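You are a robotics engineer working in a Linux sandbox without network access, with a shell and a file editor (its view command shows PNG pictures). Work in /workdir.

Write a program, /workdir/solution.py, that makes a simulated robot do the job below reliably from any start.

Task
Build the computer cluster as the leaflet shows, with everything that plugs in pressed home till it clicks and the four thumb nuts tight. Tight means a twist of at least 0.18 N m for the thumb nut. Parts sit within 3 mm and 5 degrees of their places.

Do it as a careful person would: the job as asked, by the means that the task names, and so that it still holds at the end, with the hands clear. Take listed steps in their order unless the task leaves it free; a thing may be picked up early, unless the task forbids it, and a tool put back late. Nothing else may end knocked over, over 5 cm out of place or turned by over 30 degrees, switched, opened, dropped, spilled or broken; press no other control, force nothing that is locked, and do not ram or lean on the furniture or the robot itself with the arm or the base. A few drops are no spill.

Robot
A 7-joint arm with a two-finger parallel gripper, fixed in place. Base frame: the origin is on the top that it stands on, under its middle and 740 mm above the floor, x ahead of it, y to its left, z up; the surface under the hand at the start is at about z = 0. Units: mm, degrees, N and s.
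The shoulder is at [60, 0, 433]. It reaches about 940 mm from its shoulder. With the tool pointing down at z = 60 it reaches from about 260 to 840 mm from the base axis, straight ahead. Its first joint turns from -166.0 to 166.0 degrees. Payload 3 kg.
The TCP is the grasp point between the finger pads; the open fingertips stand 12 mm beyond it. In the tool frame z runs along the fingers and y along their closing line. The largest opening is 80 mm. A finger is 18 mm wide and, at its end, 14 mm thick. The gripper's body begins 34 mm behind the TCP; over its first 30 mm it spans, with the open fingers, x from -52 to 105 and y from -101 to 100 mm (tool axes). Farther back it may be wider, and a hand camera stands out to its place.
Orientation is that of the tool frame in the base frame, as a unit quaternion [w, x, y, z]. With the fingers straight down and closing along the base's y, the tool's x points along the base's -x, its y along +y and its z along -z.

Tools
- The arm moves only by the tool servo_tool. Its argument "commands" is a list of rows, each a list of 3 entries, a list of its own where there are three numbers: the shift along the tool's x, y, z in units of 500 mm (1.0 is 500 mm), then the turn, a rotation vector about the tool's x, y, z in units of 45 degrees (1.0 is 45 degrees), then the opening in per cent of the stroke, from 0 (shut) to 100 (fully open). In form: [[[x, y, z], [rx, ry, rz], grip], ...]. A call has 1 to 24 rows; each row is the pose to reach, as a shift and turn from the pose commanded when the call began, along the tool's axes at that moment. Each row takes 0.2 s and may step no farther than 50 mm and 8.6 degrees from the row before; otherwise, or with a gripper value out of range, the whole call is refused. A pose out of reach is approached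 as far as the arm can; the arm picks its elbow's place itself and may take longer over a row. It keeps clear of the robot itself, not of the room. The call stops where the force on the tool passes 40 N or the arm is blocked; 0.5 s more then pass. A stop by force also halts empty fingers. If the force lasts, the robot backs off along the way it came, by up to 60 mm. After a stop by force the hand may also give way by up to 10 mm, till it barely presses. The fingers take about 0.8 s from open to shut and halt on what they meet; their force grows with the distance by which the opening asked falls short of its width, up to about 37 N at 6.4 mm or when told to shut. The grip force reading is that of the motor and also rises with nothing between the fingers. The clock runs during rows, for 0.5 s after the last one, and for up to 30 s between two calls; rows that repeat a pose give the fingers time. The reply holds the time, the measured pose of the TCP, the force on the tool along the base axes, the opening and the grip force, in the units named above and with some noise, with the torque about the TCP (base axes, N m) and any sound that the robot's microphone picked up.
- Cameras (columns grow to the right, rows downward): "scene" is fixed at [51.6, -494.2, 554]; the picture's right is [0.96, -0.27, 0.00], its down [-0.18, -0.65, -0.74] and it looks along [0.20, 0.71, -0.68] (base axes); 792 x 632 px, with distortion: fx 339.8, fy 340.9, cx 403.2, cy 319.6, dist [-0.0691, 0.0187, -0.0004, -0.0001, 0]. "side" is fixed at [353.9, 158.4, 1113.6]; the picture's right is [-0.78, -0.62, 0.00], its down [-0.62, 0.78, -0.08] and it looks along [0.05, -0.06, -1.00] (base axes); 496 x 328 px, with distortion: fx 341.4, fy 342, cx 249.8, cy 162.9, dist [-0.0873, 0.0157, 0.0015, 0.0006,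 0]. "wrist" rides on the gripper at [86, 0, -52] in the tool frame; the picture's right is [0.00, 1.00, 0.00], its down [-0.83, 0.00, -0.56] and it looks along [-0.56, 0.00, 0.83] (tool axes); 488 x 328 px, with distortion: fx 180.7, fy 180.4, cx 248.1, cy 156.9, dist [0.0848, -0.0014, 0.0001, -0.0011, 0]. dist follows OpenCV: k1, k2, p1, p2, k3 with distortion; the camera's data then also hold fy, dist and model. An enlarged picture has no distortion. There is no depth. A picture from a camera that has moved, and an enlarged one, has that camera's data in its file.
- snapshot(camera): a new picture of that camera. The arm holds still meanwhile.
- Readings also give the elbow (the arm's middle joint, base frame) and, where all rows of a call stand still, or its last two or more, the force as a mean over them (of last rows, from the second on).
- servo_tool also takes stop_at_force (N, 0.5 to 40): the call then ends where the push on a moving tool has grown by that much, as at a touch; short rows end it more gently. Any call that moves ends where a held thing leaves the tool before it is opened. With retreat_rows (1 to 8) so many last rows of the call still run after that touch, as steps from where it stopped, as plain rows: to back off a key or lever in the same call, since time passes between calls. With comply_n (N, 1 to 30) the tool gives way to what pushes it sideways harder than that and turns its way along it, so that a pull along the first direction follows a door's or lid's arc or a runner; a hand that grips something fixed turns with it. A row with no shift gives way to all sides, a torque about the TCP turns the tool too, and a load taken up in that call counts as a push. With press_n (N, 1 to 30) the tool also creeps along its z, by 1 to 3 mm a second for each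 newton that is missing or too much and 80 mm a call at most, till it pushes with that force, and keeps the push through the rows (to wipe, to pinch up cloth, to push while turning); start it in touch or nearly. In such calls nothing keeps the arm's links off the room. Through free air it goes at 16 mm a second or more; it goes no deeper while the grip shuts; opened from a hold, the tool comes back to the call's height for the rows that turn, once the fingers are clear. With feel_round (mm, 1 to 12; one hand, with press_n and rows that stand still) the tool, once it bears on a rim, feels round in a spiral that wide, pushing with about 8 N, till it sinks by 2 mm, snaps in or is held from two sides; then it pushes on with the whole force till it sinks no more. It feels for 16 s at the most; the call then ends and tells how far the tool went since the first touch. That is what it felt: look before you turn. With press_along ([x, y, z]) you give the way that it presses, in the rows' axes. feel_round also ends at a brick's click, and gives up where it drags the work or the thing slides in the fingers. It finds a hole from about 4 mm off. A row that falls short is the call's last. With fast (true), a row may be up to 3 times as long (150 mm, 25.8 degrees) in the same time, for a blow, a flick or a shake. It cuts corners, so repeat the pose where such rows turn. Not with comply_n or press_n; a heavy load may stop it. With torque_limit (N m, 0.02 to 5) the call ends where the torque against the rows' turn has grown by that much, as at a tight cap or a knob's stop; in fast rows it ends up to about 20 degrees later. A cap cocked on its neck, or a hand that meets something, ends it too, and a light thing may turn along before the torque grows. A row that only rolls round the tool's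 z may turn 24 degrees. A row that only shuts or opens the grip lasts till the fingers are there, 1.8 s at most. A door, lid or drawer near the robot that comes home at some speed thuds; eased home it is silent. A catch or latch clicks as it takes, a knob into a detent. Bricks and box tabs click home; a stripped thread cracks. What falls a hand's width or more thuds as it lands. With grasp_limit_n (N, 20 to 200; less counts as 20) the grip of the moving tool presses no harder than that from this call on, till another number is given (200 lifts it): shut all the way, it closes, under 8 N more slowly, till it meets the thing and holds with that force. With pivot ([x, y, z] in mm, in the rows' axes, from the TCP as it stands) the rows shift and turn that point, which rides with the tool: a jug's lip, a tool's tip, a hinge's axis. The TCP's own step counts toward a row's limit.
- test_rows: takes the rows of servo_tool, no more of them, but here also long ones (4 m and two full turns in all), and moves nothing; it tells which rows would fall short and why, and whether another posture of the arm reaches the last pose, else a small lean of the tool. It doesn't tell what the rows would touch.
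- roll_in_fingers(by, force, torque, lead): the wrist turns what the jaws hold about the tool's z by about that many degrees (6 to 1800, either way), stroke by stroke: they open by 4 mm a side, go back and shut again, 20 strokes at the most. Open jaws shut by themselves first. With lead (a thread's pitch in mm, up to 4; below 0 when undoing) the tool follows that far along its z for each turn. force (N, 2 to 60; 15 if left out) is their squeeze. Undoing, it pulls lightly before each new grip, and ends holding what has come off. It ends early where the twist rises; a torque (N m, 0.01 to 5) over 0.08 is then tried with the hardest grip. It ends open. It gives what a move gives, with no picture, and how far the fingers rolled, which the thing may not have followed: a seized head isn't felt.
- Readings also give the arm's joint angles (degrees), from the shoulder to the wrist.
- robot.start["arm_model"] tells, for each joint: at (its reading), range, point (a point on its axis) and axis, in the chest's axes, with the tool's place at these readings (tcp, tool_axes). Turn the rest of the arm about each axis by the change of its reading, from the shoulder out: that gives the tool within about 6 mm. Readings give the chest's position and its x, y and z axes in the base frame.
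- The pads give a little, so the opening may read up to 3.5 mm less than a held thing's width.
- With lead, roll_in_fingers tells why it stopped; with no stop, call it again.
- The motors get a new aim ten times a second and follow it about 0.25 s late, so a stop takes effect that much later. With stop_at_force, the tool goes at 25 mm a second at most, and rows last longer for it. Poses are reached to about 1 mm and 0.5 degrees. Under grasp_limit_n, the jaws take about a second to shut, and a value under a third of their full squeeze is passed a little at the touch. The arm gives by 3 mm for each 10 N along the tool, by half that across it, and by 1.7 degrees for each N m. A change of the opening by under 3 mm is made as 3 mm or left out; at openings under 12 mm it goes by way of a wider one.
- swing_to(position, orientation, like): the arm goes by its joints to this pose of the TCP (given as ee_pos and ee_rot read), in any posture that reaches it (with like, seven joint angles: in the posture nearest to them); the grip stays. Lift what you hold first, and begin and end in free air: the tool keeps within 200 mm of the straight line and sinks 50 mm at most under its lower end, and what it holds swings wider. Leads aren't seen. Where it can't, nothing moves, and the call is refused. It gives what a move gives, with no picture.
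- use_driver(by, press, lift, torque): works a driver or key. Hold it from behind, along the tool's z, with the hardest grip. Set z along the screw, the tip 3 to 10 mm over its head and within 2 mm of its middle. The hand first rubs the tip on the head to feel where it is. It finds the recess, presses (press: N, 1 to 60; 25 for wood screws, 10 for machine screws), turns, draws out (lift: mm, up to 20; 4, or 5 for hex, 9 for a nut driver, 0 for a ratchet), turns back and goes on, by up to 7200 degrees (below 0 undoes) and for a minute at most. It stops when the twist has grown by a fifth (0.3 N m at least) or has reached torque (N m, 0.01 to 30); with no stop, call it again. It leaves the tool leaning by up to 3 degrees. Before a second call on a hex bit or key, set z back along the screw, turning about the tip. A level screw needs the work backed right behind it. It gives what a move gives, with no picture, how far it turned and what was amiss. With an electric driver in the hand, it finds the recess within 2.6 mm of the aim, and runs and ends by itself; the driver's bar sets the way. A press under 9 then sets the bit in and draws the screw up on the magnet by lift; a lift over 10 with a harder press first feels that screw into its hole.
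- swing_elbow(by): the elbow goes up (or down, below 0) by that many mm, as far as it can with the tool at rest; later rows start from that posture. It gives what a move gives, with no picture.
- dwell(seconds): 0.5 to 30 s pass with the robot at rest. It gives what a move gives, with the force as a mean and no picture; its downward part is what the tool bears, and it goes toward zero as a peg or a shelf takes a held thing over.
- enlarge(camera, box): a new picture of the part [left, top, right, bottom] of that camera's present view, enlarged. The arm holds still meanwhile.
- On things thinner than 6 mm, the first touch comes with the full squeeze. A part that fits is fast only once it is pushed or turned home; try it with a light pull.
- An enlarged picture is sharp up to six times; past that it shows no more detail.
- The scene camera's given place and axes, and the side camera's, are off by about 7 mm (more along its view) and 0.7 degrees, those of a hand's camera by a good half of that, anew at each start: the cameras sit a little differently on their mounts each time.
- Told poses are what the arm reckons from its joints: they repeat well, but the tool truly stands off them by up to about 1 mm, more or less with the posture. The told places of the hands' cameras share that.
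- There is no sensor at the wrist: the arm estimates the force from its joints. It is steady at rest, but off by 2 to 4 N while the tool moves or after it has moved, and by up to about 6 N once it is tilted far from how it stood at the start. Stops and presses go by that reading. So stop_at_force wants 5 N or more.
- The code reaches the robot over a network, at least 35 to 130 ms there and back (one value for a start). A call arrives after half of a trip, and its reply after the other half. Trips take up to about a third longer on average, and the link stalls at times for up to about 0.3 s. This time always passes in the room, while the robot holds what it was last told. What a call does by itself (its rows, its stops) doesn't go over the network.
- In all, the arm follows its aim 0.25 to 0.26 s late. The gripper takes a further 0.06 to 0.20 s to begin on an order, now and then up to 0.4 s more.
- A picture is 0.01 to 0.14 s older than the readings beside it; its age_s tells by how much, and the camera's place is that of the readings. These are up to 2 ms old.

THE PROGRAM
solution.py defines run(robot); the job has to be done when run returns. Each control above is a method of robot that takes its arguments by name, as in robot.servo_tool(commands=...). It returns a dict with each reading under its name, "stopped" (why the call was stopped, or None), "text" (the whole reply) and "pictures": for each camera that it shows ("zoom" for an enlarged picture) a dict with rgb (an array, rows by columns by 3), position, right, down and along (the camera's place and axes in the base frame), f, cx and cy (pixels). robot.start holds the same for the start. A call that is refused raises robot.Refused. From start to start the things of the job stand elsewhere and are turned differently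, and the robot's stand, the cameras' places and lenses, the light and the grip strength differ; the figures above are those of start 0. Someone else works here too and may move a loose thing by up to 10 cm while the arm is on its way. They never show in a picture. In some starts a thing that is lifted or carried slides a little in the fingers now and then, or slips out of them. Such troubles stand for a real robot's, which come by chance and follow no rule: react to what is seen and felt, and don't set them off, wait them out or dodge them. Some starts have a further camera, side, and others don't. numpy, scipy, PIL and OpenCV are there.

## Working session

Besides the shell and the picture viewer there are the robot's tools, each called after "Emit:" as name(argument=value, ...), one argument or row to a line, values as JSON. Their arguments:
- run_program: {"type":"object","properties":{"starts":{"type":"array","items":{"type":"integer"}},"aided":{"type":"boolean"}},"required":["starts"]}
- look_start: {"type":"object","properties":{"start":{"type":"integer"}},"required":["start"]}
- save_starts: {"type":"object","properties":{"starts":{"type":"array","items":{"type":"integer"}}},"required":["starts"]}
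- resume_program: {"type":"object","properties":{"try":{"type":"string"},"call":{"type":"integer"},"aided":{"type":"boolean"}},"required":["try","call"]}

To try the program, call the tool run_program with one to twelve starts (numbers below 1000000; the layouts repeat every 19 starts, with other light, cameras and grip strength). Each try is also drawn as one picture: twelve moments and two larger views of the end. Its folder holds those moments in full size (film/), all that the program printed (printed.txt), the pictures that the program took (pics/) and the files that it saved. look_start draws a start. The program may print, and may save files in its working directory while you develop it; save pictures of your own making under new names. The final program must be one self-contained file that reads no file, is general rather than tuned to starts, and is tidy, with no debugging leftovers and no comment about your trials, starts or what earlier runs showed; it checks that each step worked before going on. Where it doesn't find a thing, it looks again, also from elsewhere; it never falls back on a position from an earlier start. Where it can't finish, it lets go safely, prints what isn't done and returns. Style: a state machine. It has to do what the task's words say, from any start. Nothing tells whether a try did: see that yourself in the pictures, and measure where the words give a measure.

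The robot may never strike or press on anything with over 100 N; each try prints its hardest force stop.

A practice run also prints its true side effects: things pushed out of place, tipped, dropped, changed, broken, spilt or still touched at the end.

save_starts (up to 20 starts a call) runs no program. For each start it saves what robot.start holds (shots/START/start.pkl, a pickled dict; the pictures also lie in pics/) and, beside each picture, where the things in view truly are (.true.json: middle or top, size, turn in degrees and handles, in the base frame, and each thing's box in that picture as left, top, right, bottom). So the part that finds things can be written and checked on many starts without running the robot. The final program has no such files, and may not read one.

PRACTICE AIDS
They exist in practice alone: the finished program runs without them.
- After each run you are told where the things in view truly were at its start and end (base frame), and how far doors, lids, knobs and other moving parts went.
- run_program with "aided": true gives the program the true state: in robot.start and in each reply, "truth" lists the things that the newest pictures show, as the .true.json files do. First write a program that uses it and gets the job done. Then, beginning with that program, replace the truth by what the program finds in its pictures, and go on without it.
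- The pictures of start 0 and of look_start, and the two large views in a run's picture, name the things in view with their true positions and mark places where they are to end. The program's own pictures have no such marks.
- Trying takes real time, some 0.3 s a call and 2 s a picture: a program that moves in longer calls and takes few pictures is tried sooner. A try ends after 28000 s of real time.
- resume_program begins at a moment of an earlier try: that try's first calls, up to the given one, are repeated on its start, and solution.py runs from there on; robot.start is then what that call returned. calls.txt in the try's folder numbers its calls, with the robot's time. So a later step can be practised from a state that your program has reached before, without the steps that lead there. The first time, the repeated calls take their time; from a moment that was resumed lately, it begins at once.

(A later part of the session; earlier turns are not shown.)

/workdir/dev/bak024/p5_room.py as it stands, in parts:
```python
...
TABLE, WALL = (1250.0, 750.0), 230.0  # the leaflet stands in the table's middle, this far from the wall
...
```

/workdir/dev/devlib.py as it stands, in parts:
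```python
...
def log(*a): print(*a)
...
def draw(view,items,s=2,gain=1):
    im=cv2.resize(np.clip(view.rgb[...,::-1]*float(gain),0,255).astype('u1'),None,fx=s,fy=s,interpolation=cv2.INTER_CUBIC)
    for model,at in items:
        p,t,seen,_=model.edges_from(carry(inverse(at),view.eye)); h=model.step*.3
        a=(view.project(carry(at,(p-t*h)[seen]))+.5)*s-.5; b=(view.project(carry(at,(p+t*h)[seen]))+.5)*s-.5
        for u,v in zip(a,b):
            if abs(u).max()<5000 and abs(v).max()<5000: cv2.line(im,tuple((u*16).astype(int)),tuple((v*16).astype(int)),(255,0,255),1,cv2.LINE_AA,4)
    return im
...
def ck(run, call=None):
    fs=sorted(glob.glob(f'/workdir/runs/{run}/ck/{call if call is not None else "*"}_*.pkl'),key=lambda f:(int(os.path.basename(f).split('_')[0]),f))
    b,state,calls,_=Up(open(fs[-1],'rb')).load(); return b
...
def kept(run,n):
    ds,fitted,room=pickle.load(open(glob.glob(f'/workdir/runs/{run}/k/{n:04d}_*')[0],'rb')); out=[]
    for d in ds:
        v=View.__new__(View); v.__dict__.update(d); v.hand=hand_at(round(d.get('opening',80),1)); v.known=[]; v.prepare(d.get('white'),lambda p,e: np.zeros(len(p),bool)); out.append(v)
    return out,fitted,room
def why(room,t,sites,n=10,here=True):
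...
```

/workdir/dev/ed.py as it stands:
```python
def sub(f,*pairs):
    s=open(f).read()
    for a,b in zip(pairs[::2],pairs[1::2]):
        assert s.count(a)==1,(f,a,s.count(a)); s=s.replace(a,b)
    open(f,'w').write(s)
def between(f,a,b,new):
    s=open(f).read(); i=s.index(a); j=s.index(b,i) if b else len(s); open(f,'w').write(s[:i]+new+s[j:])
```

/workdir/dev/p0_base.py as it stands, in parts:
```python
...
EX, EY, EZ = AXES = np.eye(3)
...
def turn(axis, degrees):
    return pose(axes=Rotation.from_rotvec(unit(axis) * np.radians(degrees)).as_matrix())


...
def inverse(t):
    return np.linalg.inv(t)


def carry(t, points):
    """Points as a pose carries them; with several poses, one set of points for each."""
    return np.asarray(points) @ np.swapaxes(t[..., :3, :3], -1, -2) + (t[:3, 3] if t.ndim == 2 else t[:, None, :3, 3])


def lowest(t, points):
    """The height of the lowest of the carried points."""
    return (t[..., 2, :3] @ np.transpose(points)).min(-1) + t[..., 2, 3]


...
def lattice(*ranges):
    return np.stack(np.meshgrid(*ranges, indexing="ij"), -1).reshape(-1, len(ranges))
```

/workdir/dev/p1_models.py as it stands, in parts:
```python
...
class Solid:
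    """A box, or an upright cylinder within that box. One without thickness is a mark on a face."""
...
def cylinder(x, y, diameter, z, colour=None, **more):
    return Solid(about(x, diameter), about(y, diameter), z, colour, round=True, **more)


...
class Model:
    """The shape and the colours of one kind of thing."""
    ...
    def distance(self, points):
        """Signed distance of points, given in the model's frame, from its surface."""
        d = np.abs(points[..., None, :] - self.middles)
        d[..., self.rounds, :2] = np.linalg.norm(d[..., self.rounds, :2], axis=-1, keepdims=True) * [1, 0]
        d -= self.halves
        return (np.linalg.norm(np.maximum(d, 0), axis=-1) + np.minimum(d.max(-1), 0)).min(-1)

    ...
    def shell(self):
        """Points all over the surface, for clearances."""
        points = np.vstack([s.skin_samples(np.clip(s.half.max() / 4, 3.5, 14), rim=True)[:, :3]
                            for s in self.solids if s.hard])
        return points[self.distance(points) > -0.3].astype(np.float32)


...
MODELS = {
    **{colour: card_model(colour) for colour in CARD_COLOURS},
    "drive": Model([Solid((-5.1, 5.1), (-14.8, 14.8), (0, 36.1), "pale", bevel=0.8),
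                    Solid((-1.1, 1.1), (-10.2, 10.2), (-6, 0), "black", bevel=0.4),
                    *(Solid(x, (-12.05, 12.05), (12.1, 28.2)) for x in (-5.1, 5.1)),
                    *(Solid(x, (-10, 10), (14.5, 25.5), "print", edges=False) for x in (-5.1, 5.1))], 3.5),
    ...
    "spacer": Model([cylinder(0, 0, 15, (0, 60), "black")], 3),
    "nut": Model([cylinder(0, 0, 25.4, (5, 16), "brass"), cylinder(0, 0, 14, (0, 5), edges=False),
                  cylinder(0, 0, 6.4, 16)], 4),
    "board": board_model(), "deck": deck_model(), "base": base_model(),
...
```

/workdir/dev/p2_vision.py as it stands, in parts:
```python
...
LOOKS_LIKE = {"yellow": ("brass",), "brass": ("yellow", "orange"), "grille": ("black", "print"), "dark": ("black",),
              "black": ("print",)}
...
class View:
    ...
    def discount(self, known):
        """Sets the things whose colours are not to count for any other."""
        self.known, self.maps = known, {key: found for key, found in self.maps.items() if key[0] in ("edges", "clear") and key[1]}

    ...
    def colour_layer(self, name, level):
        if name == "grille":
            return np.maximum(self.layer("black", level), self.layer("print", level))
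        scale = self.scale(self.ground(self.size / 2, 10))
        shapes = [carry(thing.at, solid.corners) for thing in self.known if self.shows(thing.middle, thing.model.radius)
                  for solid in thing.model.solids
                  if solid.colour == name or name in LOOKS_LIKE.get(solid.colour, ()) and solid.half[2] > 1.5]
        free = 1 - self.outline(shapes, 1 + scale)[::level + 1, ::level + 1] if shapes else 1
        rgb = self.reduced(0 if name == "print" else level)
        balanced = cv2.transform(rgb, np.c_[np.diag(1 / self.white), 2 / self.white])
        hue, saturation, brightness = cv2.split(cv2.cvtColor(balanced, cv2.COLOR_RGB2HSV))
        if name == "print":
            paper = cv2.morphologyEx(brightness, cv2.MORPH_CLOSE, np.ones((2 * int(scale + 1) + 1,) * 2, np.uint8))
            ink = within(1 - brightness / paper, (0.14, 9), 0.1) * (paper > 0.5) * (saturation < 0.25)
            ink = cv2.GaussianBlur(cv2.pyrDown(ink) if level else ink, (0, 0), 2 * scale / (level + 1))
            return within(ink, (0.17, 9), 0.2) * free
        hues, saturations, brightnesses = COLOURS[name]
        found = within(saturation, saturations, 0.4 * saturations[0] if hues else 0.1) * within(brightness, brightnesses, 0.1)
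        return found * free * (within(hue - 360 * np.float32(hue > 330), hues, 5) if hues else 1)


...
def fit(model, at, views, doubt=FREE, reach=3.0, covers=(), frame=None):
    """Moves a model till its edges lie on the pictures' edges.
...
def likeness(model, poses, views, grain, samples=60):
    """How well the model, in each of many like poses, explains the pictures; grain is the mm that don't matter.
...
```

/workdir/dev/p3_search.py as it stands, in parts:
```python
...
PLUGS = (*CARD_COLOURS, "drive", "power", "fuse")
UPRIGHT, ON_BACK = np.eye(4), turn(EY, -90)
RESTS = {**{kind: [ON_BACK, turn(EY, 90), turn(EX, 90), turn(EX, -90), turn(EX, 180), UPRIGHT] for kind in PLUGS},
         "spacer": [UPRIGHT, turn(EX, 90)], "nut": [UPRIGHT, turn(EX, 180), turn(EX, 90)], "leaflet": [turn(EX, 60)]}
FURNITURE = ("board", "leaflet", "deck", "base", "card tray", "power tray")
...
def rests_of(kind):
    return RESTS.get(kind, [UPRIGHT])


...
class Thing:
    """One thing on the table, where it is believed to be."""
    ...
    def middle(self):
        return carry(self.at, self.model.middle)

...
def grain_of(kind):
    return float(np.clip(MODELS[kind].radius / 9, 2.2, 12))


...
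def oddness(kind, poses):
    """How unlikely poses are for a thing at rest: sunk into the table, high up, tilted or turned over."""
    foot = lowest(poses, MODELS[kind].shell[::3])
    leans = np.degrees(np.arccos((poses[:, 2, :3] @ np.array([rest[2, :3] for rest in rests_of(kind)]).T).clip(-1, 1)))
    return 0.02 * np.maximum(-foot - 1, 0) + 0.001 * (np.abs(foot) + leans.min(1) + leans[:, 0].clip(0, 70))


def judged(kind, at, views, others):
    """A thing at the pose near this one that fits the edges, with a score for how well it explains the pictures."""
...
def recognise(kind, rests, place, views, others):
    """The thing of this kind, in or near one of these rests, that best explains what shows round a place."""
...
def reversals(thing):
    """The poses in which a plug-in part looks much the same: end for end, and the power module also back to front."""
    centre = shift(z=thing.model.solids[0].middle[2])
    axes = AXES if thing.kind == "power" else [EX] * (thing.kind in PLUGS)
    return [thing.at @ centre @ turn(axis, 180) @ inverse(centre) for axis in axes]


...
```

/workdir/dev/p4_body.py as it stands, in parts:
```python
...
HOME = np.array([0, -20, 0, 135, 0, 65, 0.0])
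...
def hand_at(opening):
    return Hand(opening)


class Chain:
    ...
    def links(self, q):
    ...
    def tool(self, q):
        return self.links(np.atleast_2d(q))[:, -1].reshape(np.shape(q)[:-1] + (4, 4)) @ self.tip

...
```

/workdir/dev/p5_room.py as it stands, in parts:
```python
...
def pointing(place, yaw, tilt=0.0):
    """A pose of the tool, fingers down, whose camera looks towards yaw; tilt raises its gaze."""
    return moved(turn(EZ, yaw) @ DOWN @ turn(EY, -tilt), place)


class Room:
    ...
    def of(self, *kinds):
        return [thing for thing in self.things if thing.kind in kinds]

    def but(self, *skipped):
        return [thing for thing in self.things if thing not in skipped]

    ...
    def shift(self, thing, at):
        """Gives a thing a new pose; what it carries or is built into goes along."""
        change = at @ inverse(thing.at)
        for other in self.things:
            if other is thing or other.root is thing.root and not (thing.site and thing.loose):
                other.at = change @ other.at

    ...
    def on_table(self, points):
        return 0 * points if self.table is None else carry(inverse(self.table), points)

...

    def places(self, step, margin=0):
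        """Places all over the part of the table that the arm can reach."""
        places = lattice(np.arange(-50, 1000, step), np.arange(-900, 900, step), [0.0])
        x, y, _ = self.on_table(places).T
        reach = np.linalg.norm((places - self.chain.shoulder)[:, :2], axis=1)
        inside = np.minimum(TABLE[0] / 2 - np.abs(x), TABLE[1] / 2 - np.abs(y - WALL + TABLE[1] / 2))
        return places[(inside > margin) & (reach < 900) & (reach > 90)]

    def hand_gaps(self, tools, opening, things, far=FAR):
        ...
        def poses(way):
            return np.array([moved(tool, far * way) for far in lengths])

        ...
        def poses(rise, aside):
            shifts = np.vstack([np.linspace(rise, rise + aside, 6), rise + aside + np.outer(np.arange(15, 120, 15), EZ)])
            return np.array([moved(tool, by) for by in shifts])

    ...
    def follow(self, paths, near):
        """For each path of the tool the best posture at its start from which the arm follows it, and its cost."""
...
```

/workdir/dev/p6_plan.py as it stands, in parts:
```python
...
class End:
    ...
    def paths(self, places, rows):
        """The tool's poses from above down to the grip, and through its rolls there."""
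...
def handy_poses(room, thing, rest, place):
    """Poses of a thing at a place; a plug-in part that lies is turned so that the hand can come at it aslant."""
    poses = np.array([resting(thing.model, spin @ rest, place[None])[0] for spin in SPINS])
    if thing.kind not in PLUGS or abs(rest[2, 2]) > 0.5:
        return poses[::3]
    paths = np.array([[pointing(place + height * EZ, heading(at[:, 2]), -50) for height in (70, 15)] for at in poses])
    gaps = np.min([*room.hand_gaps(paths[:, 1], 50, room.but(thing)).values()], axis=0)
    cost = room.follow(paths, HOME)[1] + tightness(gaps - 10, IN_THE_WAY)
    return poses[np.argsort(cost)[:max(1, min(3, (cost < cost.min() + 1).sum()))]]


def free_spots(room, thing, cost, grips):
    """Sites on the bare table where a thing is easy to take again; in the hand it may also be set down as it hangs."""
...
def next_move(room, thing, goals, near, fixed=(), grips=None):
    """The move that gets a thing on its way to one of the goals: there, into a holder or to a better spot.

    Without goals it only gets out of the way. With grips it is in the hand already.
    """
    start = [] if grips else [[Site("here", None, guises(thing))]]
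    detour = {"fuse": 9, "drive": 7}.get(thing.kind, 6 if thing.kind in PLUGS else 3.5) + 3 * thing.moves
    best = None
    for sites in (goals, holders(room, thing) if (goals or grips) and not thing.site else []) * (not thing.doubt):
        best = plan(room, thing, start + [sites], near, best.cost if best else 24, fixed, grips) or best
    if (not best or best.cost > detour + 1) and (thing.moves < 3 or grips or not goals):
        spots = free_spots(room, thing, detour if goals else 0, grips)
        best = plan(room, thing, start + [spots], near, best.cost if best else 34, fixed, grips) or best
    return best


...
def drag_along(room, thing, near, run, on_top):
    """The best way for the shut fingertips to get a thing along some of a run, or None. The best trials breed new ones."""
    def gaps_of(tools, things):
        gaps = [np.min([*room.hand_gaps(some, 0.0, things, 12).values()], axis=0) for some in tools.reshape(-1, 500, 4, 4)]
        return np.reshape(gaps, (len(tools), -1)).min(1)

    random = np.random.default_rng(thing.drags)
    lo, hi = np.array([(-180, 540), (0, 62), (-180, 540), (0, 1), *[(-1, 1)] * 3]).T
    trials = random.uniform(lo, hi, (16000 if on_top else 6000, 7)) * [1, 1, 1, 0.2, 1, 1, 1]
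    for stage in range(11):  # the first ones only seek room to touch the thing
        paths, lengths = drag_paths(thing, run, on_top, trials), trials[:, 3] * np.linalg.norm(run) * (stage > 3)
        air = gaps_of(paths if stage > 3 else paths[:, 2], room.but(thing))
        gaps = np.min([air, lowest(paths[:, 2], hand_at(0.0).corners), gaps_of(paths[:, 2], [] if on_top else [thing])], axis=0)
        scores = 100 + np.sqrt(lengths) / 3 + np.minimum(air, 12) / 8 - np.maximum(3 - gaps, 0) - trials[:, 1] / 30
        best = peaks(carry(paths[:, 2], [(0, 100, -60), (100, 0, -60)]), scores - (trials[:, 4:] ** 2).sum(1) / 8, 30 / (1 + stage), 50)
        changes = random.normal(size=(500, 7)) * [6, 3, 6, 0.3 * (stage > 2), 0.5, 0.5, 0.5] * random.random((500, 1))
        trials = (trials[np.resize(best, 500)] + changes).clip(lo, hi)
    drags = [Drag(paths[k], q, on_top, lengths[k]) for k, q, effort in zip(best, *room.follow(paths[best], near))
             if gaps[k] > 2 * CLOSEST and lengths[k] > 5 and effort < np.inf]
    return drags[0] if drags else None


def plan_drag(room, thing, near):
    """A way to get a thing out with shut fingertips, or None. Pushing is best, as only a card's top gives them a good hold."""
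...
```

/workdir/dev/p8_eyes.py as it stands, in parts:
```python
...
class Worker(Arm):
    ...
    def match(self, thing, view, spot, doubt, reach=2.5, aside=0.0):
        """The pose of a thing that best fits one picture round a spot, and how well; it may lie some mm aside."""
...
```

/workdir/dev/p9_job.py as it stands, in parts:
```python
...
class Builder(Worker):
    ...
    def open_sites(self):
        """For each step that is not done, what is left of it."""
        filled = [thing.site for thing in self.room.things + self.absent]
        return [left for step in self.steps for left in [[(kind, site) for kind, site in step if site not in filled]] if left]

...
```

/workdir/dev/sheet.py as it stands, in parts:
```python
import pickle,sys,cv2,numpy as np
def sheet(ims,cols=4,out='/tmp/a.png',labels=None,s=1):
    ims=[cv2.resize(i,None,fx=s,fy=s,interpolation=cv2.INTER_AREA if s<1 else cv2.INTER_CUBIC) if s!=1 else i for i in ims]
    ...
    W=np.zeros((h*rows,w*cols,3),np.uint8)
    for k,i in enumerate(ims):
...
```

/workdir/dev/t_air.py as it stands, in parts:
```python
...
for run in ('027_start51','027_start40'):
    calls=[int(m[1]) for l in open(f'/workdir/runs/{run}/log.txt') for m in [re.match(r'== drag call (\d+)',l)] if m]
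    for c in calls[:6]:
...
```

```bash
cd /workdir/dev; grep -n "class Chain" -A105 p4_body.py | cut -c1-180; grep -E "PICK purple|PICK yellow" ../runs/024_start23/log.txt | sed -E 's/ +/ /g' | head -4
```

```text
57:class Chain:
58-    """The arm's kinematics. Its methods take many postures at once."""
59-
60-    # link, joint whose point it is measured from with the arm stretched, offset, radius
61-    BALLS = [(0, 1, (-15, 0, -300), 100), (0, 1, (0, 0, -190), 72), (0, 1, (0, 0, -100), 82), (0, 1, (0, 0, 0), 110),
62-             (2, 3, (0, -45, 0), 66), (2, 3, (0, 45, 0), 66), (3, 3, (-82, 0, 90), 64), (4, 4, (0, 0, -200), 60),
63-             (4, 4, (0, 65, -110), 55), (4, 4, (0, 70, 0), 64), (5, 4, (0, 0, 0), 57), (5, 4, (-88, 0, -10), 55),
64-             (6, 4, (-88, 0, 70), 50), (6, 4, (-40, 0, 80), 42)]
65-    TRUNK = 4
66-
67-    def __init__(self, start):
68-        model = start["arm_model"]
69-        chest = pose(start["chest position"], np.array(start["chest axes"]).T)
70-        self.lo, self.hi = np.array(model["range"]).T
71-        self.lo[3] = max(self.lo[3], STRETCHED)
72-        self.points, self.axes = carry(chest, model["point"]), unit(np.array(model["axis"]) @ chest[:3, :3].T)
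73-        back = self.links(-np.array([model["at"]]))[0]
74-        self.points = np.array([carry(t, point) for t, point in zip(back, self.points)])
75-        self.axes = np.einsum("jab,jb->ja", back[:, :3, :3], self.axes)
76-        self.tip = back[-1] @ chest @ pose(model["tcp"], Rotation.from_matrix(np.array(model["tool_axes"]).T).as_matrix())
77-        self.shoulder = self.points[1]
78-        self.ball_links = [link for link, *_ in self.BALLS]
79-        self.ball_places = np.array([np.r_[self.points[joint] + offset, 1] for _, joint, offset, _ in self.BALLS])
80-        self.radii = np.array([radius for *_, radius in self.BALLS], float)
81-        self.trunk = self.ball_places[:self.TRUNK, :3]
82-
83-    def links(self, q):
84-        cross = np.cross(AXES, self.axes[:, None])
85-        a = np.radians(q)[..., None, None]
86-        spin = AXES + np.sin(a) * cross + (1 - np.cos(a)) * (cross @ cross)
87-        links = np.zeros(q.shape + (4, 4))
88-        links[..., :3, :3], links[..., 3, 3] = spin, 1
89-        links[..., :3, 3] = self.points - np.einsum("njab,jb->nja", spin, self.points)
90-        for k in range(1, 7):
91-            links[:, k] = links[:, k - 1] @ links[:, k]
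92-        return links
93-
94-    def tool(self, q):
95-        return self.links(np.atleast_2d(q))[:, -1].reshape(np.shape(q)[:-1] + (4, 4)) @ self.tip
96-
97-    def balls(self, q):
98-        return np.einsum("nkab,kb->nka", self.links(q)[:, self.ball_links], self.ball_places)[..., :3]
99-
100-    def margin(self, q):
101-        """Degrees left to the nearest stop."""
102-        return np.minimum(q - self.lo, self.hi - q).min(-1)
103-
104-    def eased(self, q):
105-        """The postures, drawn back from the stops."""
106-        return np.clip(q, self.lo + 4, self.hi - 4)
107-
108-    def strain(self, q):
109-        """How awkward a posture is, and the slope of that."""
110-        low, high = np.exp((self.lo - q) / 10), np.exp((q - self.hi) / 10)
111-        aside = np.array([0, 0, 1, 0, 0.2, 0, 0]) / 150 ** 2
112-        return (low + high + aside * q ** 2).sum(-1), (high - low) / 10 + 2 * aside * q
113-
114-    def solve(self, goals, q, steps, ease=0.0):
115-        """Moves postures to their goals, the shortest way as the servo does, or with ease away from the stops.
116-
117-        Gives the postures and which of them got there.
118-        """
119-        for step in range(steps + 1):
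120-            links = self.links(q)
121-            tool = links[:, -1] @ self.tip
122-            swivel = Rotation.from_matrix(goals[..., :3, :3] @ tool[:, :3, :3].transpose(0, 2, 1)).as_rotvec()
123-            error = np.c_[goals[..., :3, 3] - tool[:, :3, 3], 300 * swivel]
124-            if step == steps:
125-                return q, np.linalg.norm(error, axis=1) < 1.5
126-            axes = np.einsum("njab,jb->nja", links[..., :3, :3], self.axes)
127-            points = np.einsum("njab,jb->nja", links[..., :3, :3], self.points) + links[..., :3, 3]
128-            slope = np.concatenate([np.cross(axes, tool[:, None, :3, 3] - points), 300 * axes], 2) * np.radians(1)
129-            drift = np.clip(-ease * self.strain(q)[1], -6, 6) * (step < steps - 4)
130-            gram = slope.transpose(0, 2, 1) @ slope + 0.01 * np.eye(6)
131-            rest = error - np.einsum("nj,nja->na", drift, slope)
132-            change = drift + (slope @ np.linalg.solve(gram, rest[..., None]))[..., 0]
133-            change *= np.minimum(1, 25 / np.abs(change).max(1, keepdims=True).clip(1e-9))
134-            q = np.clip(q + change, self.lo, self.hi)
135-
136-    def legs(self, a, b):
137-        """Postures that split a swing into parts in which the tool stays near the straight line."""
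138-        places = self.tool(np.linspace(a, b, 9))[:, :3, 3]
139-        stray = np.linalg.norm(places - np.linspace(places[0], places[-1], 9), axis=1).max()
140-        if stray > 100 or places[:, 2].min() < min(places[0, 2], places[-1, 2]) - 30 or np.abs(a - b)[:6].max() > 80:
141-            return self.legs(a, (a + b) / 2) + self.legs((a + b) / 2, b)
142-        return [b] if np.abs(a - b).max() > 0.05 else []
143-
144-    def postures(self, goals, near):
145-        """Several tries at a posture for each goal: an array goals x tries x 7, and which are good."""
146-        goals = np.array(goals)
147-        seeds = np.array([near] + [(0, 25, side * 40 * flip, 140, side * (20 + 120 * flip), 25 - 40 * flip, 0)
148-                                   for side in (-1, 1) for flip in (0, 1)], float)
149-        q = np.tile(seeds, (len(goals), 1, 1))
150-        q[:, 1:, 0] = heading((goals[:, :3, 3] - self.shoulder).T)[:, None] - 0.6 * seeds[1:, 2]
151-        goals, q = np.repeat(goals, len(seeds), 0), q.reshape(-1, 7)
152-        for _ in range(3):
153-            own = self.tool(q)[:, :3, :3].transpose(0, 2, 1) @ goals[:, :3, :3]
154-            roll = np.degrees(np.arctan2(own[:, 1, 0] - own[:, 0, 1], own[:, 0, 0] + own[:, 1, 1]))
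155-            middle = (self.lo[6] + self.hi[6]) / 2
156-            q[:, 6] = np.clip((q[:, 6] + roll - middle + 180) % 360 - 180 + middle, self.lo[6], self.hi[6])
157-            q, there = self.solve(goals, q, 10, ease=200)
158-        return q.reshape(-1, len(seeds), 7), (there & (self.margin(q) > 3)).reshape(-1, len(seeds))
159-
160-
PICK yellow 8.3 w44 tcp[19 0 21] -> table -24° [472. 673. 8.] -15° [ 85. 734. 4.]
PICK yellow 6.7 w44 tcp[18 0 24] -> holder 50° [ 83. 733. 5.] -40° [428. 648. 16.]
PICK yellow 6.7 w44 tcp[18 0 22] -> holder -24° [119. 718. 4.] 65° [428. 601. 16.]
```

```bash
cd /workdir/dev; cat > /tmp/e1.py <<'E'
from ed import *
sub('p4_body.py', '''    def eased(self, q):''', '''    def slack(self, tools):
        """About how many mm of reach the arm has to spare in some poses of the tool."""
        stretched = self.links(self.eased(np.zeros((1, 7))))[0, 4]
        wrist, shoulder = carry(inverse(self.tip), self.points[4]), carry(inverse(tools), self.shoulder[None])[..., 0, :]
        across = np.linalg.norm(shoulder[..., :2], axis=-1) - np.linalg.norm(wrist[:2])
        return np.linalg.norm(carry(stretched, self.points[4]) - self.shoulder) - np.hypot(across, shoulder[..., 2] - wrist[2])

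    def eased(self, q):''')
sub('p5_room.py', '''    def places(self, step, margin=0):
        """Places all over the part of the table that the arm can reach."""
        places = lattice(np.arange(-50, 1000, step), np.arange(-900, 900, step), [0.0])
        x, y, _ = self.on_table(places).T
        reach = np.linalg.norm((places - self.chain.shoulder)[:, :2], axis=1)
        inside = np.minimum(TABLE[0] / 2 - np.abs(x), TABLE[1] / 2 - np.abs(y - WALL + TABLE[1] / 2))
        return places[(inside > margin) & (reach < 900) & (reach > 90)]
''', '''    def edge_gap(self, points):
        x, y, _ = self.on_table(points).T
        return np.minimum(TABLE[0] / 2 - np.abs(x), TABLE[1] / 2 - np.abs(y - WALL + TABLE[1] / 2))

    def places(self, step, margin=0):
        """Places all over the part of the table that the arm can reach."""
        places = lattice(np.arange(-50, 1000, step), np.arange(-900, 900, step), [0.0])
        reach = np.linalg.norm((places - self.chain.shoulder)[:, :2], axis=1)
        return places[(self.edge_gap(places) > margin) & (reach < 900) & (reach > 90)]
''')
sub('p6_plan.py', '''room.but(thing)).values()
        runs.append(places[np.all([gap > min(gap[0] - 1, 2) for gap in gaps], axis=0).cumprod().sum() - 1])
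''', '''room.but(thing)).values()
        gaps = [*gaps, room.edge_gap(thing.middle + places) - 80]
        runs.append(places[np.all([gap > min(gap[0] - 1, 2) for gap in gaps], axis=0).cumprod().sum() - 1])
''', '''        gaps = np.min([air, lowest(paths[:, 2], hand_at(0.0).corners), gaps_of(paths[:, 2], [] if on_top else [thing])], axis=0)
''', '''        gaps = np.min([air, lowest(paths[:, 2], hand_at(0.0).corners), room.chain.slack(paths).min(1) / 5,
                       gaps_of(paths[:, 2], [] if on_top else [thing])], axis=0)
''')
E
PYTHONPATH=. python3 /tmp/e1.py; cat > t_42.py <<'E'
from devlib import *
b=ck('028_start42'); room=b.room; t=room.of('purple')[0]
T=np.array([pointing(np.array([60+r,0,z]),y,tl) for r in (760,780,800,820,850,880) for z,y,tl in ((60,0,0),(60,180,0),(15,0,0),(15,0,25))])
print(room.chain.slack(T).round().reshape(-1,4), np.isfinite(room.follow(T[:,None],HOME)[1]).reshape(-1,4))
t0=time.time(); d=plan_drag(room,t,b.q); print(d and (d.length,d.on_top,d.path[2].round(2),d.path[-1][:3,3]),time.time()-t0)
import re
c=[int(m[1]) for l in open('/workdir/runs/028_start68/log.txt') for m in [re.match(r'== drag call (\d+)',l)] if m][0]
b=ck('028_start68',c); room=b.room; t=b.thing; print(t.at.round(2),t.moves,t.doubt,room.edge_gap(t.middle[None]))
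goals=[s for k,s in b.open_sites()[0]][:1]
sp=free_spots(room,t,6.5,None); print([(s.cost,s.poses[0][:3,3].round(),s.poses[0][2,:3].round(1),len(s.poses)) for s in sp])
why(room,t,sp,6)
E
python3 t_42.py
```

```text
[[  25.   25.   13.   67.]
 [   5.    5.   -6.   48.]
 [ -14.  -14.  -26.   30.]
 [ -33.  -33.  -45.   12.]
 [ -63.  -63.  -74.  -16.]
 [ -92.  -92. -103.  -44.]] [[False False False False]
 [False False False False]
 [False False False False]
 [False False False False]
 [False False False False]
 [False False False False]]Traceback (most recent call last):
  File "/workdir/dev/t_42.py", line 5, in <module>
    t0=time.time(); d=plan_drag(room,t,b.q); print(d and (d.length,d.on_top,d.path[2].round(2),d.path[-1][:3,3]),time.time()-t0)
                      ~~~~~~~~~^^^^^^^^^^^^
  File "/workdir/dev/p6_plan.py", line 364, in plan_drag
    drag = drag_along(room, thing, near, run, on_top)
  File "/workdir/dev/p6_plan.py", line 349, in drag_along
    gaps = np.min([air, lowest(paths[:, 2], hand_at(0.0).corners), room.chain.slack(paths).min(1) / 5,
                                                                   ~~~~~~~~~~~~~~~~^^^^^^^
  File "/workdir/dev/p4_body.py", line 107, in slack
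    wrist, shoulder = carry(inverse(self.tip), self.points[4]), carry(inverse(tools), self.shoulder[None])[..., 0, :]
                                                                ~~~~~^^^^^^^^^^^^^^^^^^^^^^^^^^^^^^^^^^^^^
  File "/workdir/dev/p0_base.py", line 55, in carry
    return np.asarray(points) @ np.swapaxes(t[..., :3, :3], -1, -2) + (t[:3, 3] if t.ndim == 2 else t[:, None, :3, 3])
           ~~~~~~~~~~~~~~~~~~~~~~~~~~~~~~~~~~~~~~~~~~~~~~~~~~~~~~~~~^~~~~~~~~~~~~~~~~~~~~~~~~~~~~~~~~~~~~~~~~~~~~~~~~~
ValueError: operands could not be broadcast together with shapes (6000,6,1,3) (6000,1,3,4) 
```

```bash
cd /workdir/dev; cat > /tmp/e1.py <<'E'
from ed import *
sub('p6_plan.py', "room.chain.slack(paths).min(1) / 5", "room.chain.slack(paths[:, 2]) / 5")
sub('p4_body.py', "self.shoulder[None])[..., 0, :]", "[self.shoulder])[:, 0]", "shoulder[..., :2], axis=-1)", "shoulder[:, :2], axis=1)", "shoulder[..., 2] - wrist[2]", "shoulder[:, 2] - wrist[2]")
E
PYTHONPATH=. python3 /tmp/e1.py; sed -i 's/np.array(\[60+r,0,z\]),y,tl/np.array([60,r,z]),y+90,tl/' t_42.py; python3 t_42.py
```

```text
[[  25.   25.   13.   67.]
 [   5.    5.   -6.   48.]
 [ -14.  -14.  -26.   30.]
 [ -34.  -34.  -45.   12.]
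 [ -63.  -63.  -74.  -16.]
 [ -92.  -92. -103.  -44.]] [[ True  True  True  True]
 [ True  True False  True]
 [False False False  True]
 [False False False  True]
 [False False False False]
 [False False False False]]
(np.float64(62.062282463874496), True, array([[ -0.57,   0.79,   0.21, 521.69],
       [  0.82,   0.51,   0.26, 669.98],
       [  0.1 ,   0.32,  -0.94,  32.2 ],
       [  0.  ,   0.  ,   0.  ,   1.  ]]), array([500.46, 611.66,  32.2 ])) 94.09260630607605
[[   0.99    0.1    -0.01  476.27]
 [   0.1    -0.99   -0.03 -300.07]
 [  -0.01    0.03   -1.     16.74]
 [   0.      0.      0.      1.  ]] 1 0.0 [73.3]
[(6.5, array([ 300., -300.,    0.]), array([0., 0., 1.]), 4), (9.0, array([ 300., -292.,   13.]), array([0., 1., 0.]), 4), (6.5, array([ 550., -300.,    0.]), array([0., 0., 1.]), 4), (9.0, array([ 550., -292.,   13.]), array([0., 1., 0.]), 4)]Traceback (most recent call last):
  File "/workdir/dev/t_42.py", line 11, in <module>
    why(room,t,sp,6)
    ~~~^^^^^^^^^^^^^
  File "/workdir/dev/devlib.py", line 61, in why
    g=g.only(np.isfinite(End(room,t,sites,g,HOME,()).plain.min(0))); print('grips',len(g.costs),'fam',len(set(g.families)))
      ^^^^^^
AttributeError: 'NoneType' object has no attribute 'only'
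```

```bash
cd /workdir/dev; cat > /tmp/e1.py <<'E'
from ed import *
sub('p3_search.py', '"nut": [UPRIGHT, turn(EX, 180), turn(EX, 90)]', '"nut": [UPRIGHT, turn(EX, 180), turn(EY, 90)]',
 '''    """The poses in which a plug-in part looks much the same: end for end, and the power module also back to front."""''',
 '''    """The poses in which a part looks much the same: end for end, and the power module also back to front."""''',
 '[EX] * (thing.kind in PLUGS)', '[EX] * (thing.kind in (*PLUGS, "nut"))')
sub('p6_plan.py', "(thing.moves < 3 or grips or not goals)", "(thing.moves < 5 or grips or not goals)")
E
PYTHONPATH=. python3 /tmp/e1.py; cat > t_nut.py <<'E'
from devlib import *
fs=[f for s in (68,69,43,46,52) for f in sorted(glob.glob(f'/workdir/runs/028_start{s}/k/*close_nut*'))]
recs=[(f.split('/')[3],int(os.path.basename(f)[:4])) for f in fs]+[('027_start49',349)]
def nut(**k): return Model([cylinder(0, 0, 25.4, (5, 16), "brass"), Solid((-7,7),(-7,7),(0,5),round=True,**k), cylinder(0, 0, 6.4, 16)], 4)
V=[nut(edges=False),nut(edges=True),nut(colour='brass',edges=True)]
for run,n in recs:
    views,fitted,room=kept(run,n); kind,at=fitted[0]
    others=[Thing(k,a) for k,a in room if np.linalg.norm(a[:3,3]-at[:3,3])>25 or k!=kind]
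    for v in views: v.discount(others)
    out=f'{run[-2:]} {n} up {at[2,2]:5.2f}'
    for m in V:
        MODELS['nut']=m; f=judged('nut',at,views,others)
        rv=[judged('nut',a,views,others).score for a in reversals(f)+[f.at@shift(z=8)@turn(EX,180)@shift(z=-8)]]
        out+=f' | {f.score:.2f} rev {np.round(rv,2)}'
    print(out)
E
python3 t_nut.py; python3 t_42.py 2>&1 | tail -9
```

```text
68 3 up  0.74 | 0.72 rev [0.67 0.31] | 0.73 rev [0.53 0.21] | 0.73 rev [0.51 0.22]
68 336 up  1.00 | 0.85 rev [0.72 0.73] | 0.85 rev [0.55 0.54] | 0.85 rev [0.55 0.54]
68 347 up  1.00 | 0.76 rev [0.7 0.7] | 0.76 rev [0.52 0.52] | 0.76 rev [0.52 0.53]
68 357 up  1.00 | 0.71 rev [0.59 0.61] | 0.71 rev [0.47 0.45] | 0.71 rev [0.48 0.47]
68 367 up  0.02 | 0.51 rev [0.49 0.12] | 0.38 rev [0.47 0.09] | 0.35 rev [0.47 0.09]
68 373 up -1.00 | 0.71 rev [0.59 0.45] | 0.59 rev [0.57 0.57] | 0.57 rev [0.57 0.57]
68 374 up -1.00 | 0.73 rev [0.58 0.42] | 0.62 rev [0.59 0.48] | 0.60 rev [0.59 0.48]
68 375 up  1.00 | -0.02 rev [-0.13 -0.09] | -0.02 rev [-0.14 -0.08] | -0.02 rev [-0.14 -0.08]
69 185 up  1.00 | 0.75 rev [0.63 0.65] | 0.75 rev [0.49 0.5 ] | 0.75 rev [0.49 0.5 ]
69 186 up  1.00 | 0.78 rev [0.68 0.61] | 0.78 rev [0.54 0.49] | 0.78 rev [0.54 0.49]
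69 187 up  1.00 | 0.78 rev [0.69 0.69] | 0.78 rev [0.52 0.52] | 0.78 rev [0.52 0.52]
69 188 up  1.00 | 0.84 rev [0.72 0.73] | 0.84 rev [0.55 0.55] | 0.84 rev [0.55 0.55]
43 292 up  1.00 | 0.79 rev [0.68 0.67] | 0.79 rev [0.52 0.52] | 0.79 rev [0.52 0.52]
43 298 up  1.00 | 0.85 rev [0.79 0.79] | 0.85 rev [0.58 0.58] | 0.85 rev [0.58 0.58]
43 309 up  1.00 | 0.84 rev [0.74 0.74] | 0.84 rev [0.52 0.53] | 0.84 rev [0.52 0.53]
43 319 up  1.00 | 0.83 rev [0.76 0.74] | 0.83 rev [0.52 0.54] | 0.83 rev [0.52 0.54]
43 329 up  1.00 | 0.86 rev [0.77 0.77] | 0.86 rev [0.55 0.56] | 0.86 rev [0.55 0.56]
46 304 up  1.00 | 0.73 rev [0.63 0.62] | 0.73 rev [0.47 0.46] | 0.73 rev [0.47 0.46]
46 315 up  1.00 | 0.84 rev [0.72 0.4 ] | 0.81 rev [0.54 0.26] | 0.81 rev [0.52 0.27]
46 325 up  1.00 | 0.87 rev [0.78 0.75] | 0.87 rev [0.6  0.57] | 0.87 rev [0.59 0.57]
46 335 up  1.00 | 0.80 rev [0.69 0.69] | 0.80 rev [0.52 0.53] | 0.80 rev [0.52 0.53]
46 341 up  1.00 | 0.79 rev [0.71 0.7 ] | 0.79 rev [0.5 0.5] | 0.79 rev [0.5 0.5]
52 294 up  1.00 | 0.74 rev [0.69 0.7 ] | 0.74 rev [0.54 0.53] | 0.74 rev [0.54 0.53]
52 305 up  1.00 | 0.78 rev [0.68 0.68] | 0.78 rev [0.52 0.52] | 0.78 rev [0.53 0.52]
52 315 up  1.00 | 0.85 rev [0.77 0.77] | 0.85 rev [0.55 0.55] | 0.85 rev [0.55 0.55]
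52 321 up  1.00 | 0.85 rev [0.77 0.75] | 0.85 rev [0.59 0.6 ] | 0.85 rev [0.59 0.6 ]
52 331 up  0.88 | 0.75 rev [0.64 0.36] | 0.74 rev [0.51 0.28] | 0.74 rev [0.5  0.29]
49 349 up -0.98 | 0.46 rev [0.36 0.39] | 0.39 rev [0.35 0.4 ] | 0.40 rev [0.35 0.4 ]
       [  0.  ,   0.  ,   0.  ,   1.  ]]), array([500.46, 611.66,  32.2 ])) 97.90445232391357
[[   0.99    0.1    -0.01  476.27]
 [   0.1    -0.99   -0.03 -300.07]
 [  -0.01    0.03   -1.     16.74]
 [   0.      0.      0.      1.  ]] 1 0.0 [73.3]
[(6.5, array([ 300., -300.,    0.]), array([0., 0., 1.]), 4), (9.0, array([ 292., -300.,   13.]), array([-1.,  0.,  0.]), 4), (6.5, array([ 550., -300.,    0.]), array([0., 0., 1.]), 4), (9.0, array([ 542., -300.,   13.]), array([-1.,  0.,  0.]), 4)]
grips 314 fam 7
grips 8 fam 1
15.1 w25 [-6.  0. -1.] | tilt 53 eff 0.2 {} | tilt 35 eff 0.6 {}
```

```bash
cd /workdir/dev; cat > t_nut2.py <<'E'
from devlib import *
def nut(d,h,t=11): return Model([cylinder(0, 0, 25.4, (16-t, 16), "brass"), cylinder(0,0,d,(16-t-h,16-t),"brass"), cylinder(0, 0, 6.4, 16)], 4)
R=[]
for n,flip in ((367,1),(373,0),(374,0),(3,0)):
    views,fitted,room=kept('028_start68',n); kind,at=fitted[0]
    others=[Thing(k,a) for k,a in room if np.linalg.norm(a[:3,3]-at[:3,3])>25 or k!=kind]
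    for v in views: v.discount(others)
    if flip: at=reversals(Thing('nut',at))[0]
    R.append((views,at,others))
for t in (10,11,12):
  for d in (12,13,14,15):
    out=f't{t} d{d}'
    for h in (4,5,6):
        MODELS['nut']=nut(d,h,t); out+=f' | h{h} '+str(np.array([judged('nut',judged('nut',at,v,o).at,v,o).score for v,at,o in R]))
    print(out)
MODELS['nut']=nut(14,5); ims=[]
for v,at,o in R[:2]:
    f=judged('nut',at,v,o); ims+=[draw(w,[(f.model,f.at)],2)[128:528,288:688] for w in v]
cv2.imwrite('/workdir/pics/k.png',np.hstack(ims))
E
python3 t_nut2.py
```

```text
t10 d12 | h4 [0.39 0.5  0.56 0.62] | h5 [0.37 0.5  0.53 0.61] | h6 [0.4  0.5  0.54 0.61]
t10 d13 | h4 [0.39 0.52 0.56 0.61] | h5 [0.38 0.52 0.54 0.61] | h6 [0.41 0.52 0.53 0.62]
t10 d14 | h4 [0.38 0.57 0.58 0.6 ] | h5 [0.38 0.57 0.54 0.61] | h6 [0.43 0.55 0.57 0.64]
t10 d15 | h4 [0.37 0.56 0.58 0.61] | h5 [0.38 0.59 0.63 0.61] | h6 [0.43 0.56 0.62 0.65]
t11 d12 | h4 [0.45 0.53 0.55 0.7 ] | h5 [0.45 0.54 0.56 0.71] | h6 [0.49 0.54 0.58 0.72]
t11 d13 | h4 [0.45 0.54 0.58 0.7 ] | h5 [0.45 0.54 0.55 0.72] | h6 [0.48 0.53 0.59 0.7 ]
t11 d14 | h4 [0.44 0.59 0.61 0.7 ] | h5 [0.47 0.56 0.61 0.72] | h6 [0.48 0.58 0.59 0.69]
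t11 d15 | h4 [0.44 0.59 0.62 0.7 ] | h5 [0.49 0.6  0.66 0.72] | h6 [0.45 0.57 0.6  0.68]
t12 d12 | h4 [0.41 0.48 0.52 0.63] | h5 [0.47 0.52 0.51 0.63] | h6 [0.43 0.54 0.55 0.62]
t12 d13 | h4 [0.41 0.54 0.56 0.65] | h5 [0.47 0.53 0.53 0.61] | h6 [0.43 0.55 0.58 0.61]
t12 d14 | h4 [0.44 0.57 0.6  0.65] | h5 [0.47 0.56 0.59 0.61] | h6 [0.42 0.53 0.56 0.61]
t12 d15 | h4 [0.45 0.59 0.61 0.65] | h5 [0.45 0.59 0.63 0.62] | h6 [0.42 0.56 0.58 0.59]
```

View /workdir/pics/k.png

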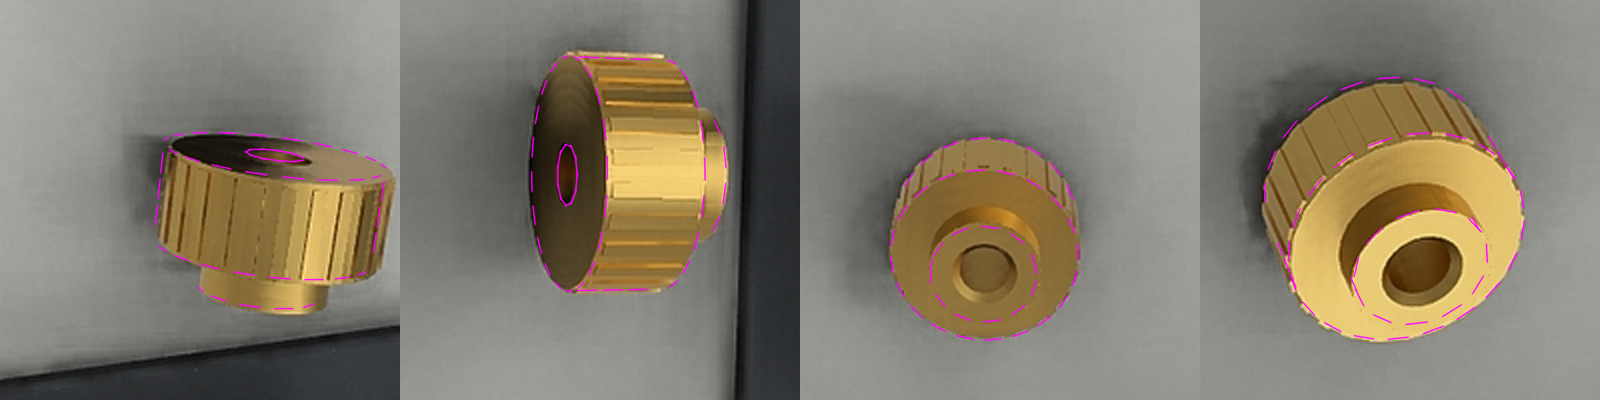

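```bash
cd /workdir/dev; cat > /tmp/e1.py <<'E'
from ed import *
sub('p1_models.py', '''cylinder(0, 0, 14, (0, 5), edges=False),
                  cylinder(0, 0, 6.4, 16)], 4),''', '''cylinder(0, 0, 14.5, (0, 5), "brass"),
                  cylinder(0, 0, 6.4, 16), cylinder(0, 0, 8.4, -0.01)], 4),''')
E
PYTHONPATH=. python3 /tmp/e1.py; sed -i 's/^V=.*/V=[MODELS["nut"]]/; s/for s in (68,69,43,46,52)/for s in (68,52)/' t_nut.py; python3 t_nut.py; cat > t_59.py <<'E'
from devlib import *
def parts(kind,at,views,others):
    model, near = MODELS[kind], [other for other in others if other.distance(carry(at, MODELS[kind].middle)) < 60]
    covers = [other for other in near if other.kind not in FURNITURE or other.site]
    at, support = fit(model, at, views, (30, 30, 30, 8, 8, 30), 0.5 * grain_of(kind) + 1, covers, shift(*carry(at, model.middle)))
    gap = min([lowest(at, model.shell)] + [other.distance(carry(at, model.shell[::3])).min() for other in near])
    return np.array([support, likeness(model, at[None], views, 0.4 * grain_of(kind), 90)[0], oddness(kind,at[None])[0], gap])
for n in (295,312,271,273,337):
    views,fitted,room=kept('028_start59',n); kind,at=fitted[0]
    others=[Thing(k,a) for k,a in room if np.linalg.norm(a[:3,3]-at[:3,3])>45 or k!=kind]
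    for o in others: o.site=True if o.kind=='board' else None
    for v in views: v.discount(others)
    a=parts(kind,at,views,others)
    for v in views: v.discount([])
    print(n,kind,a,parts(kind,at,views,others))
E
python3 t_59.py; grep -n "def fit" -A48 p2_vision.py | cut -c1-170
```

```text
68 3 up  0.74 | 0.73 rev [0.49 0.2 ]
68 336 up  1.00 | 0.85 rev [0.53 0.54]
68 347 up  1.00 | 0.76 rev [0.51 0.49]
68 357 up  1.00 | 0.71 rev [0.45 0.45]
68 367 up  0.02 | 0.39 rev [0.49 0.11]
68 373 up -1.00 | 0.60 rev [0.56 0.56]
68 374 up -1.00 | 0.63 rev [0.6 0.4]
68 375 up  1.00 | -0.02 rev [-0.15 -0.08]
52 294 up  1.00 | 0.74 rev [0.53 0.53]
52 305 up  1.00 | 0.78 rev [0.52 0.52]
52 315 up  1.00 | 0.85 rev [0.55 0.54]
52 321 up  1.00 | 0.85 rev [0.59 0.59]
52 331 up  0.88 | 0.75 rev [0.5  0.26]
49 349 up -0.98 | 0.38 rev [0.33 0.37]
295 power [0.66 0.35 0.1  1.33] [0.66 0.79 0.1  1.33]
312 power [0.71 0.35 0.1  1.22] [0.71 0.79 0.1  1.22]
271 power [ 0.61  0.41  0.1  -5.64] [ 0.61  0.41  0.1  -5.64]
273 spacer [0.53 0.45 0.04 0.41] [0.53 0.45 0.04 0.41]
337 power [ 0.54  0.37  0.11 -4.16] [ 0.54  0.46  0.11 -4.16]
207:def fit(model, at, views, doubt=FREE, reach=3.0, covers=(), frame=None):
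208-    """Moves a model till its edges lie on the pictures' edges.
209-
210-    doubt holds how far the pose may be off along and about the axes of frame (the model's own if not given),
211-    reach how many mm the edges are looked for; covers are things that may hide some. Gives the pose and the share of the edges that were met.
212-    """
213-    hinge = shift(*model.middle) if frame is None else inverse(at) @ frame
214-    start, stiffness, support = at @ hinge, 1 / np.square(doubt), 0.0
215-    for part in (1.0, 0.45, 0.2):
216-        widths = [max(reach * part * view.scale(at[:3, 3]), 1.6) / 2 for view in views]
217-        found = [(Edges(model, at, view, 2.5 * width, covers), width) for view, width in zip(views, widths)]
218-        found = [(edges, width) for edges, width in found if edges.count > 3]
219-        if not found:
220-            return at, 0.0
221-        for _ in range(4):
222-            normal, pull = np.diag(stiffness), -stiffness * twist(inverse(start) @ at @ hinge)
223-            for edges, width in found:
224-                way, worth = edges.misses(at, width)
225-                slopes = edges.slopes(at, at @ hinge)
226-                weighted = slopes.T * (worth / width ** 2 * min(1, 40 / edges.count))
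227-                normal, pull = normal + weighted @ slopes, pull + weighted @ way
228-            at = at @ hinge @ untwist(np.linalg.solve(normal, pull)) @ inverse(hinge)
229-        support = np.concatenate([edges.misses(at, 1.0)[1] for edges, _ in found]).mean()
230-    return at, float(support)
231-
232-
233-def likeness(model, poses, views, grain, samples=60):
234-    """How well the model, in each of many like poses, explains the pictures; grain is the mm that don't matter.
235-
236-    With fewer than ten samples only the colours count.
237-    """
238-    outline, due = np.zeros((2, len(poses)))
239-    met, weights = np.zeros((2, len(model.colours), len(poses)))
240-    middles = carry(poses, [model.middle])[:, 0]
241-    for view in views:
242-        rows = np.flatnonzero(view.inside(view.project(middles), -model.radius * view.scale(view.ground(view.size / 2, 10))))
243-        if not len(rows):
244-            continue
245-        middle = middles[rows].mean(0)
246-        level = int(np.clip(np.round(np.log2(grain * view.scale(middle) / 1.6)), 0, 5))
247-        sight = unit(view.eye - middle) @ poses[rows[0], :3, :3]
248-        rims, ends, patches = model.look_from(tuple(np.round(sight * 4)), samples)
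249-        lens = np.array([[view.f, 0, view.centre[0]], [0, view.f, view.centre[1]], [0, 0, 2 ** level]]) @ inverse(view.camera)[:3]
250-        lens = np.float32(lens @ poses[rows]).transpose(1, 0, 2).reshape(-1, 4)
251-
252-        def project(points):
253-            x, y, z = (lens @ points).reshape(3, len(rows), -1)
254-            z = 1 / np.maximum(z, 1)
255-            return x * z, y * z
```

```bash
cd /workdir/dev; cat > t_nut.py <<'E'
from devlib import *
recs=[('028_start68',n) for n in (3,336,347,357,367,373,374)]+[('028_start52',n) for n in (294,305,331)]+[('028_start69',185),('028_start46',304)]
def nut(mark,**k): return Model([cylinder(0, 0, 25.4, (5, 16), "brass"), Solid((-7.2,7.2),(-7.2,7.2),(0,5),round=True,**k), cylinder(0, 0, 6.4, 16)]+[cylinder(0,0,d,-0.01) for d in mark], 4)
V=[nut([],edges=False),nut([8.4],colour='brass',edges=False),nut([8.4],colour='brass'),nut([8.4,6.4],colour='brass')]
for run,n in recs:
    views,fitted,room=kept(run,n); kind,at=fitted[0]
    others=[Thing(k,a) for k,a in room if np.linalg.norm(a[:3,3]-at[:3,3])>25 or k!=kind]
    for v in views: v.discount(others)
    if n==367: at=reversals(Thing('nut',at))[0]
    out=f'{run[-2:]} {n} up {at[2,2]:5.2f}'
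    for m in V:
        MODELS['nut']=m; f=judged('nut',at,views,others)
        cands=[judged('nut',a,views,others) for a in reversals(f)]+[recognise('nut',[r],f.middle,views,others) for r in rests_of('nut')]
        out+=f' | {f.score:.2f} wrong {max(c.score for c in cands if c.at[:3,2]@f.at[:3,2]<0.5):.2f}'
    print(out)
E
python3 t_nut.py; cat > /tmp/e1.py <<'E'
from ed import *
sub('p2_vision.py', '''if solid.colour == name or name in LOOKS_LIKE''', '''if solid.colour == name != "green" or name in LOOKS_LIKE''')
E
PYTHONPATH=. python3 /tmp/e1.py; python3 t_59.py; grep -n "LOOKS_LIKE =" p*.py
```

```text
68 3 up  0.74 | 0.72 wrong 0.67 | 0.72 wrong 0.64 | 0.73 wrong 0.49 | 0.73 wrong 0.49
68 336 up  1.00 | 0.85 wrong 0.73 | 0.85 wrong 0.74 | 0.85 wrong 0.53 | 0.85 wrong 0.53
68 347 up  1.00 | 0.76 wrong 0.70 | 0.76 wrong 0.71 | 0.76 wrong 0.51 | 0.76 wrong 0.51
68 357 up  1.00 | 0.71 wrong 0.59 | 0.71 wrong 0.62 | 0.71 wrong 0.46 | 0.71 wrong 0.46
68 367 up -0.02 | 0.48 wrong 0.62 | 0.48 wrong 0.58 | 0.47 wrong 0.40 | 0.47 wrong 0.40
68 373 up -1.00 | 0.72 wrong 0.59 | 0.70 wrong 0.59 | 0.59 wrong 0.59 | 0.59 wrong 0.59
68 374 up -1.00 | 0.74 wrong 0.58 | 0.71 wrong 0.58 | 0.62 wrong 0.59 | 0.62 wrong 0.59
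52 294 up  1.00 | 0.74 wrong 0.69 | 0.74 wrong 0.69 | 0.74 wrong 0.53 | 0.74 wrong 0.53
52 305 up  1.00 | 0.78 wrong 0.71 | 0.78 wrong 0.71 | 0.78 wrong 0.52 | 0.78 wrong 0.52
52 331 up  0.88 | 0.75 wrong 0.66 | 0.75 wrong 0.66 | 0.75 wrong 0.50 | 0.75 wrong 0.50
69 185 up  1.00 | 0.75 wrong 0.69 | 0.75 wrong 0.65 | 0.75 wrong 0.48 | 0.75 wrong 0.48
46 304 up  1.00 | 0.73 wrong 0.64 | 0.73 wrong 0.63 | 0.73 wrong 0.46 | 0.73 wrong 0.46
295 power [0.66 0.72 0.1  1.33] [0.66 0.79 0.1  1.33]
312 power [0.71 0.72 0.1  1.22] [0.71 0.79 0.1  1.22]
271 power [ 0.61  0.41  0.1  -5.64] [ 0.61  0.41  0.1  -5.64]
273 spacer [0.53 0.45 0.04 0.41] [0.53 0.45 0.04 0.41]
337 power [ 0.54  0.37  0.11 -4.16] [ 0.54  0.46  0.11 -4.16]
p2_vision.py:12:LOOKS_LIKE = {"yellow": ("brass",), "brass": ("yellow", "orange"), "grille": ("black", "print"), "dark": ("black",),
```

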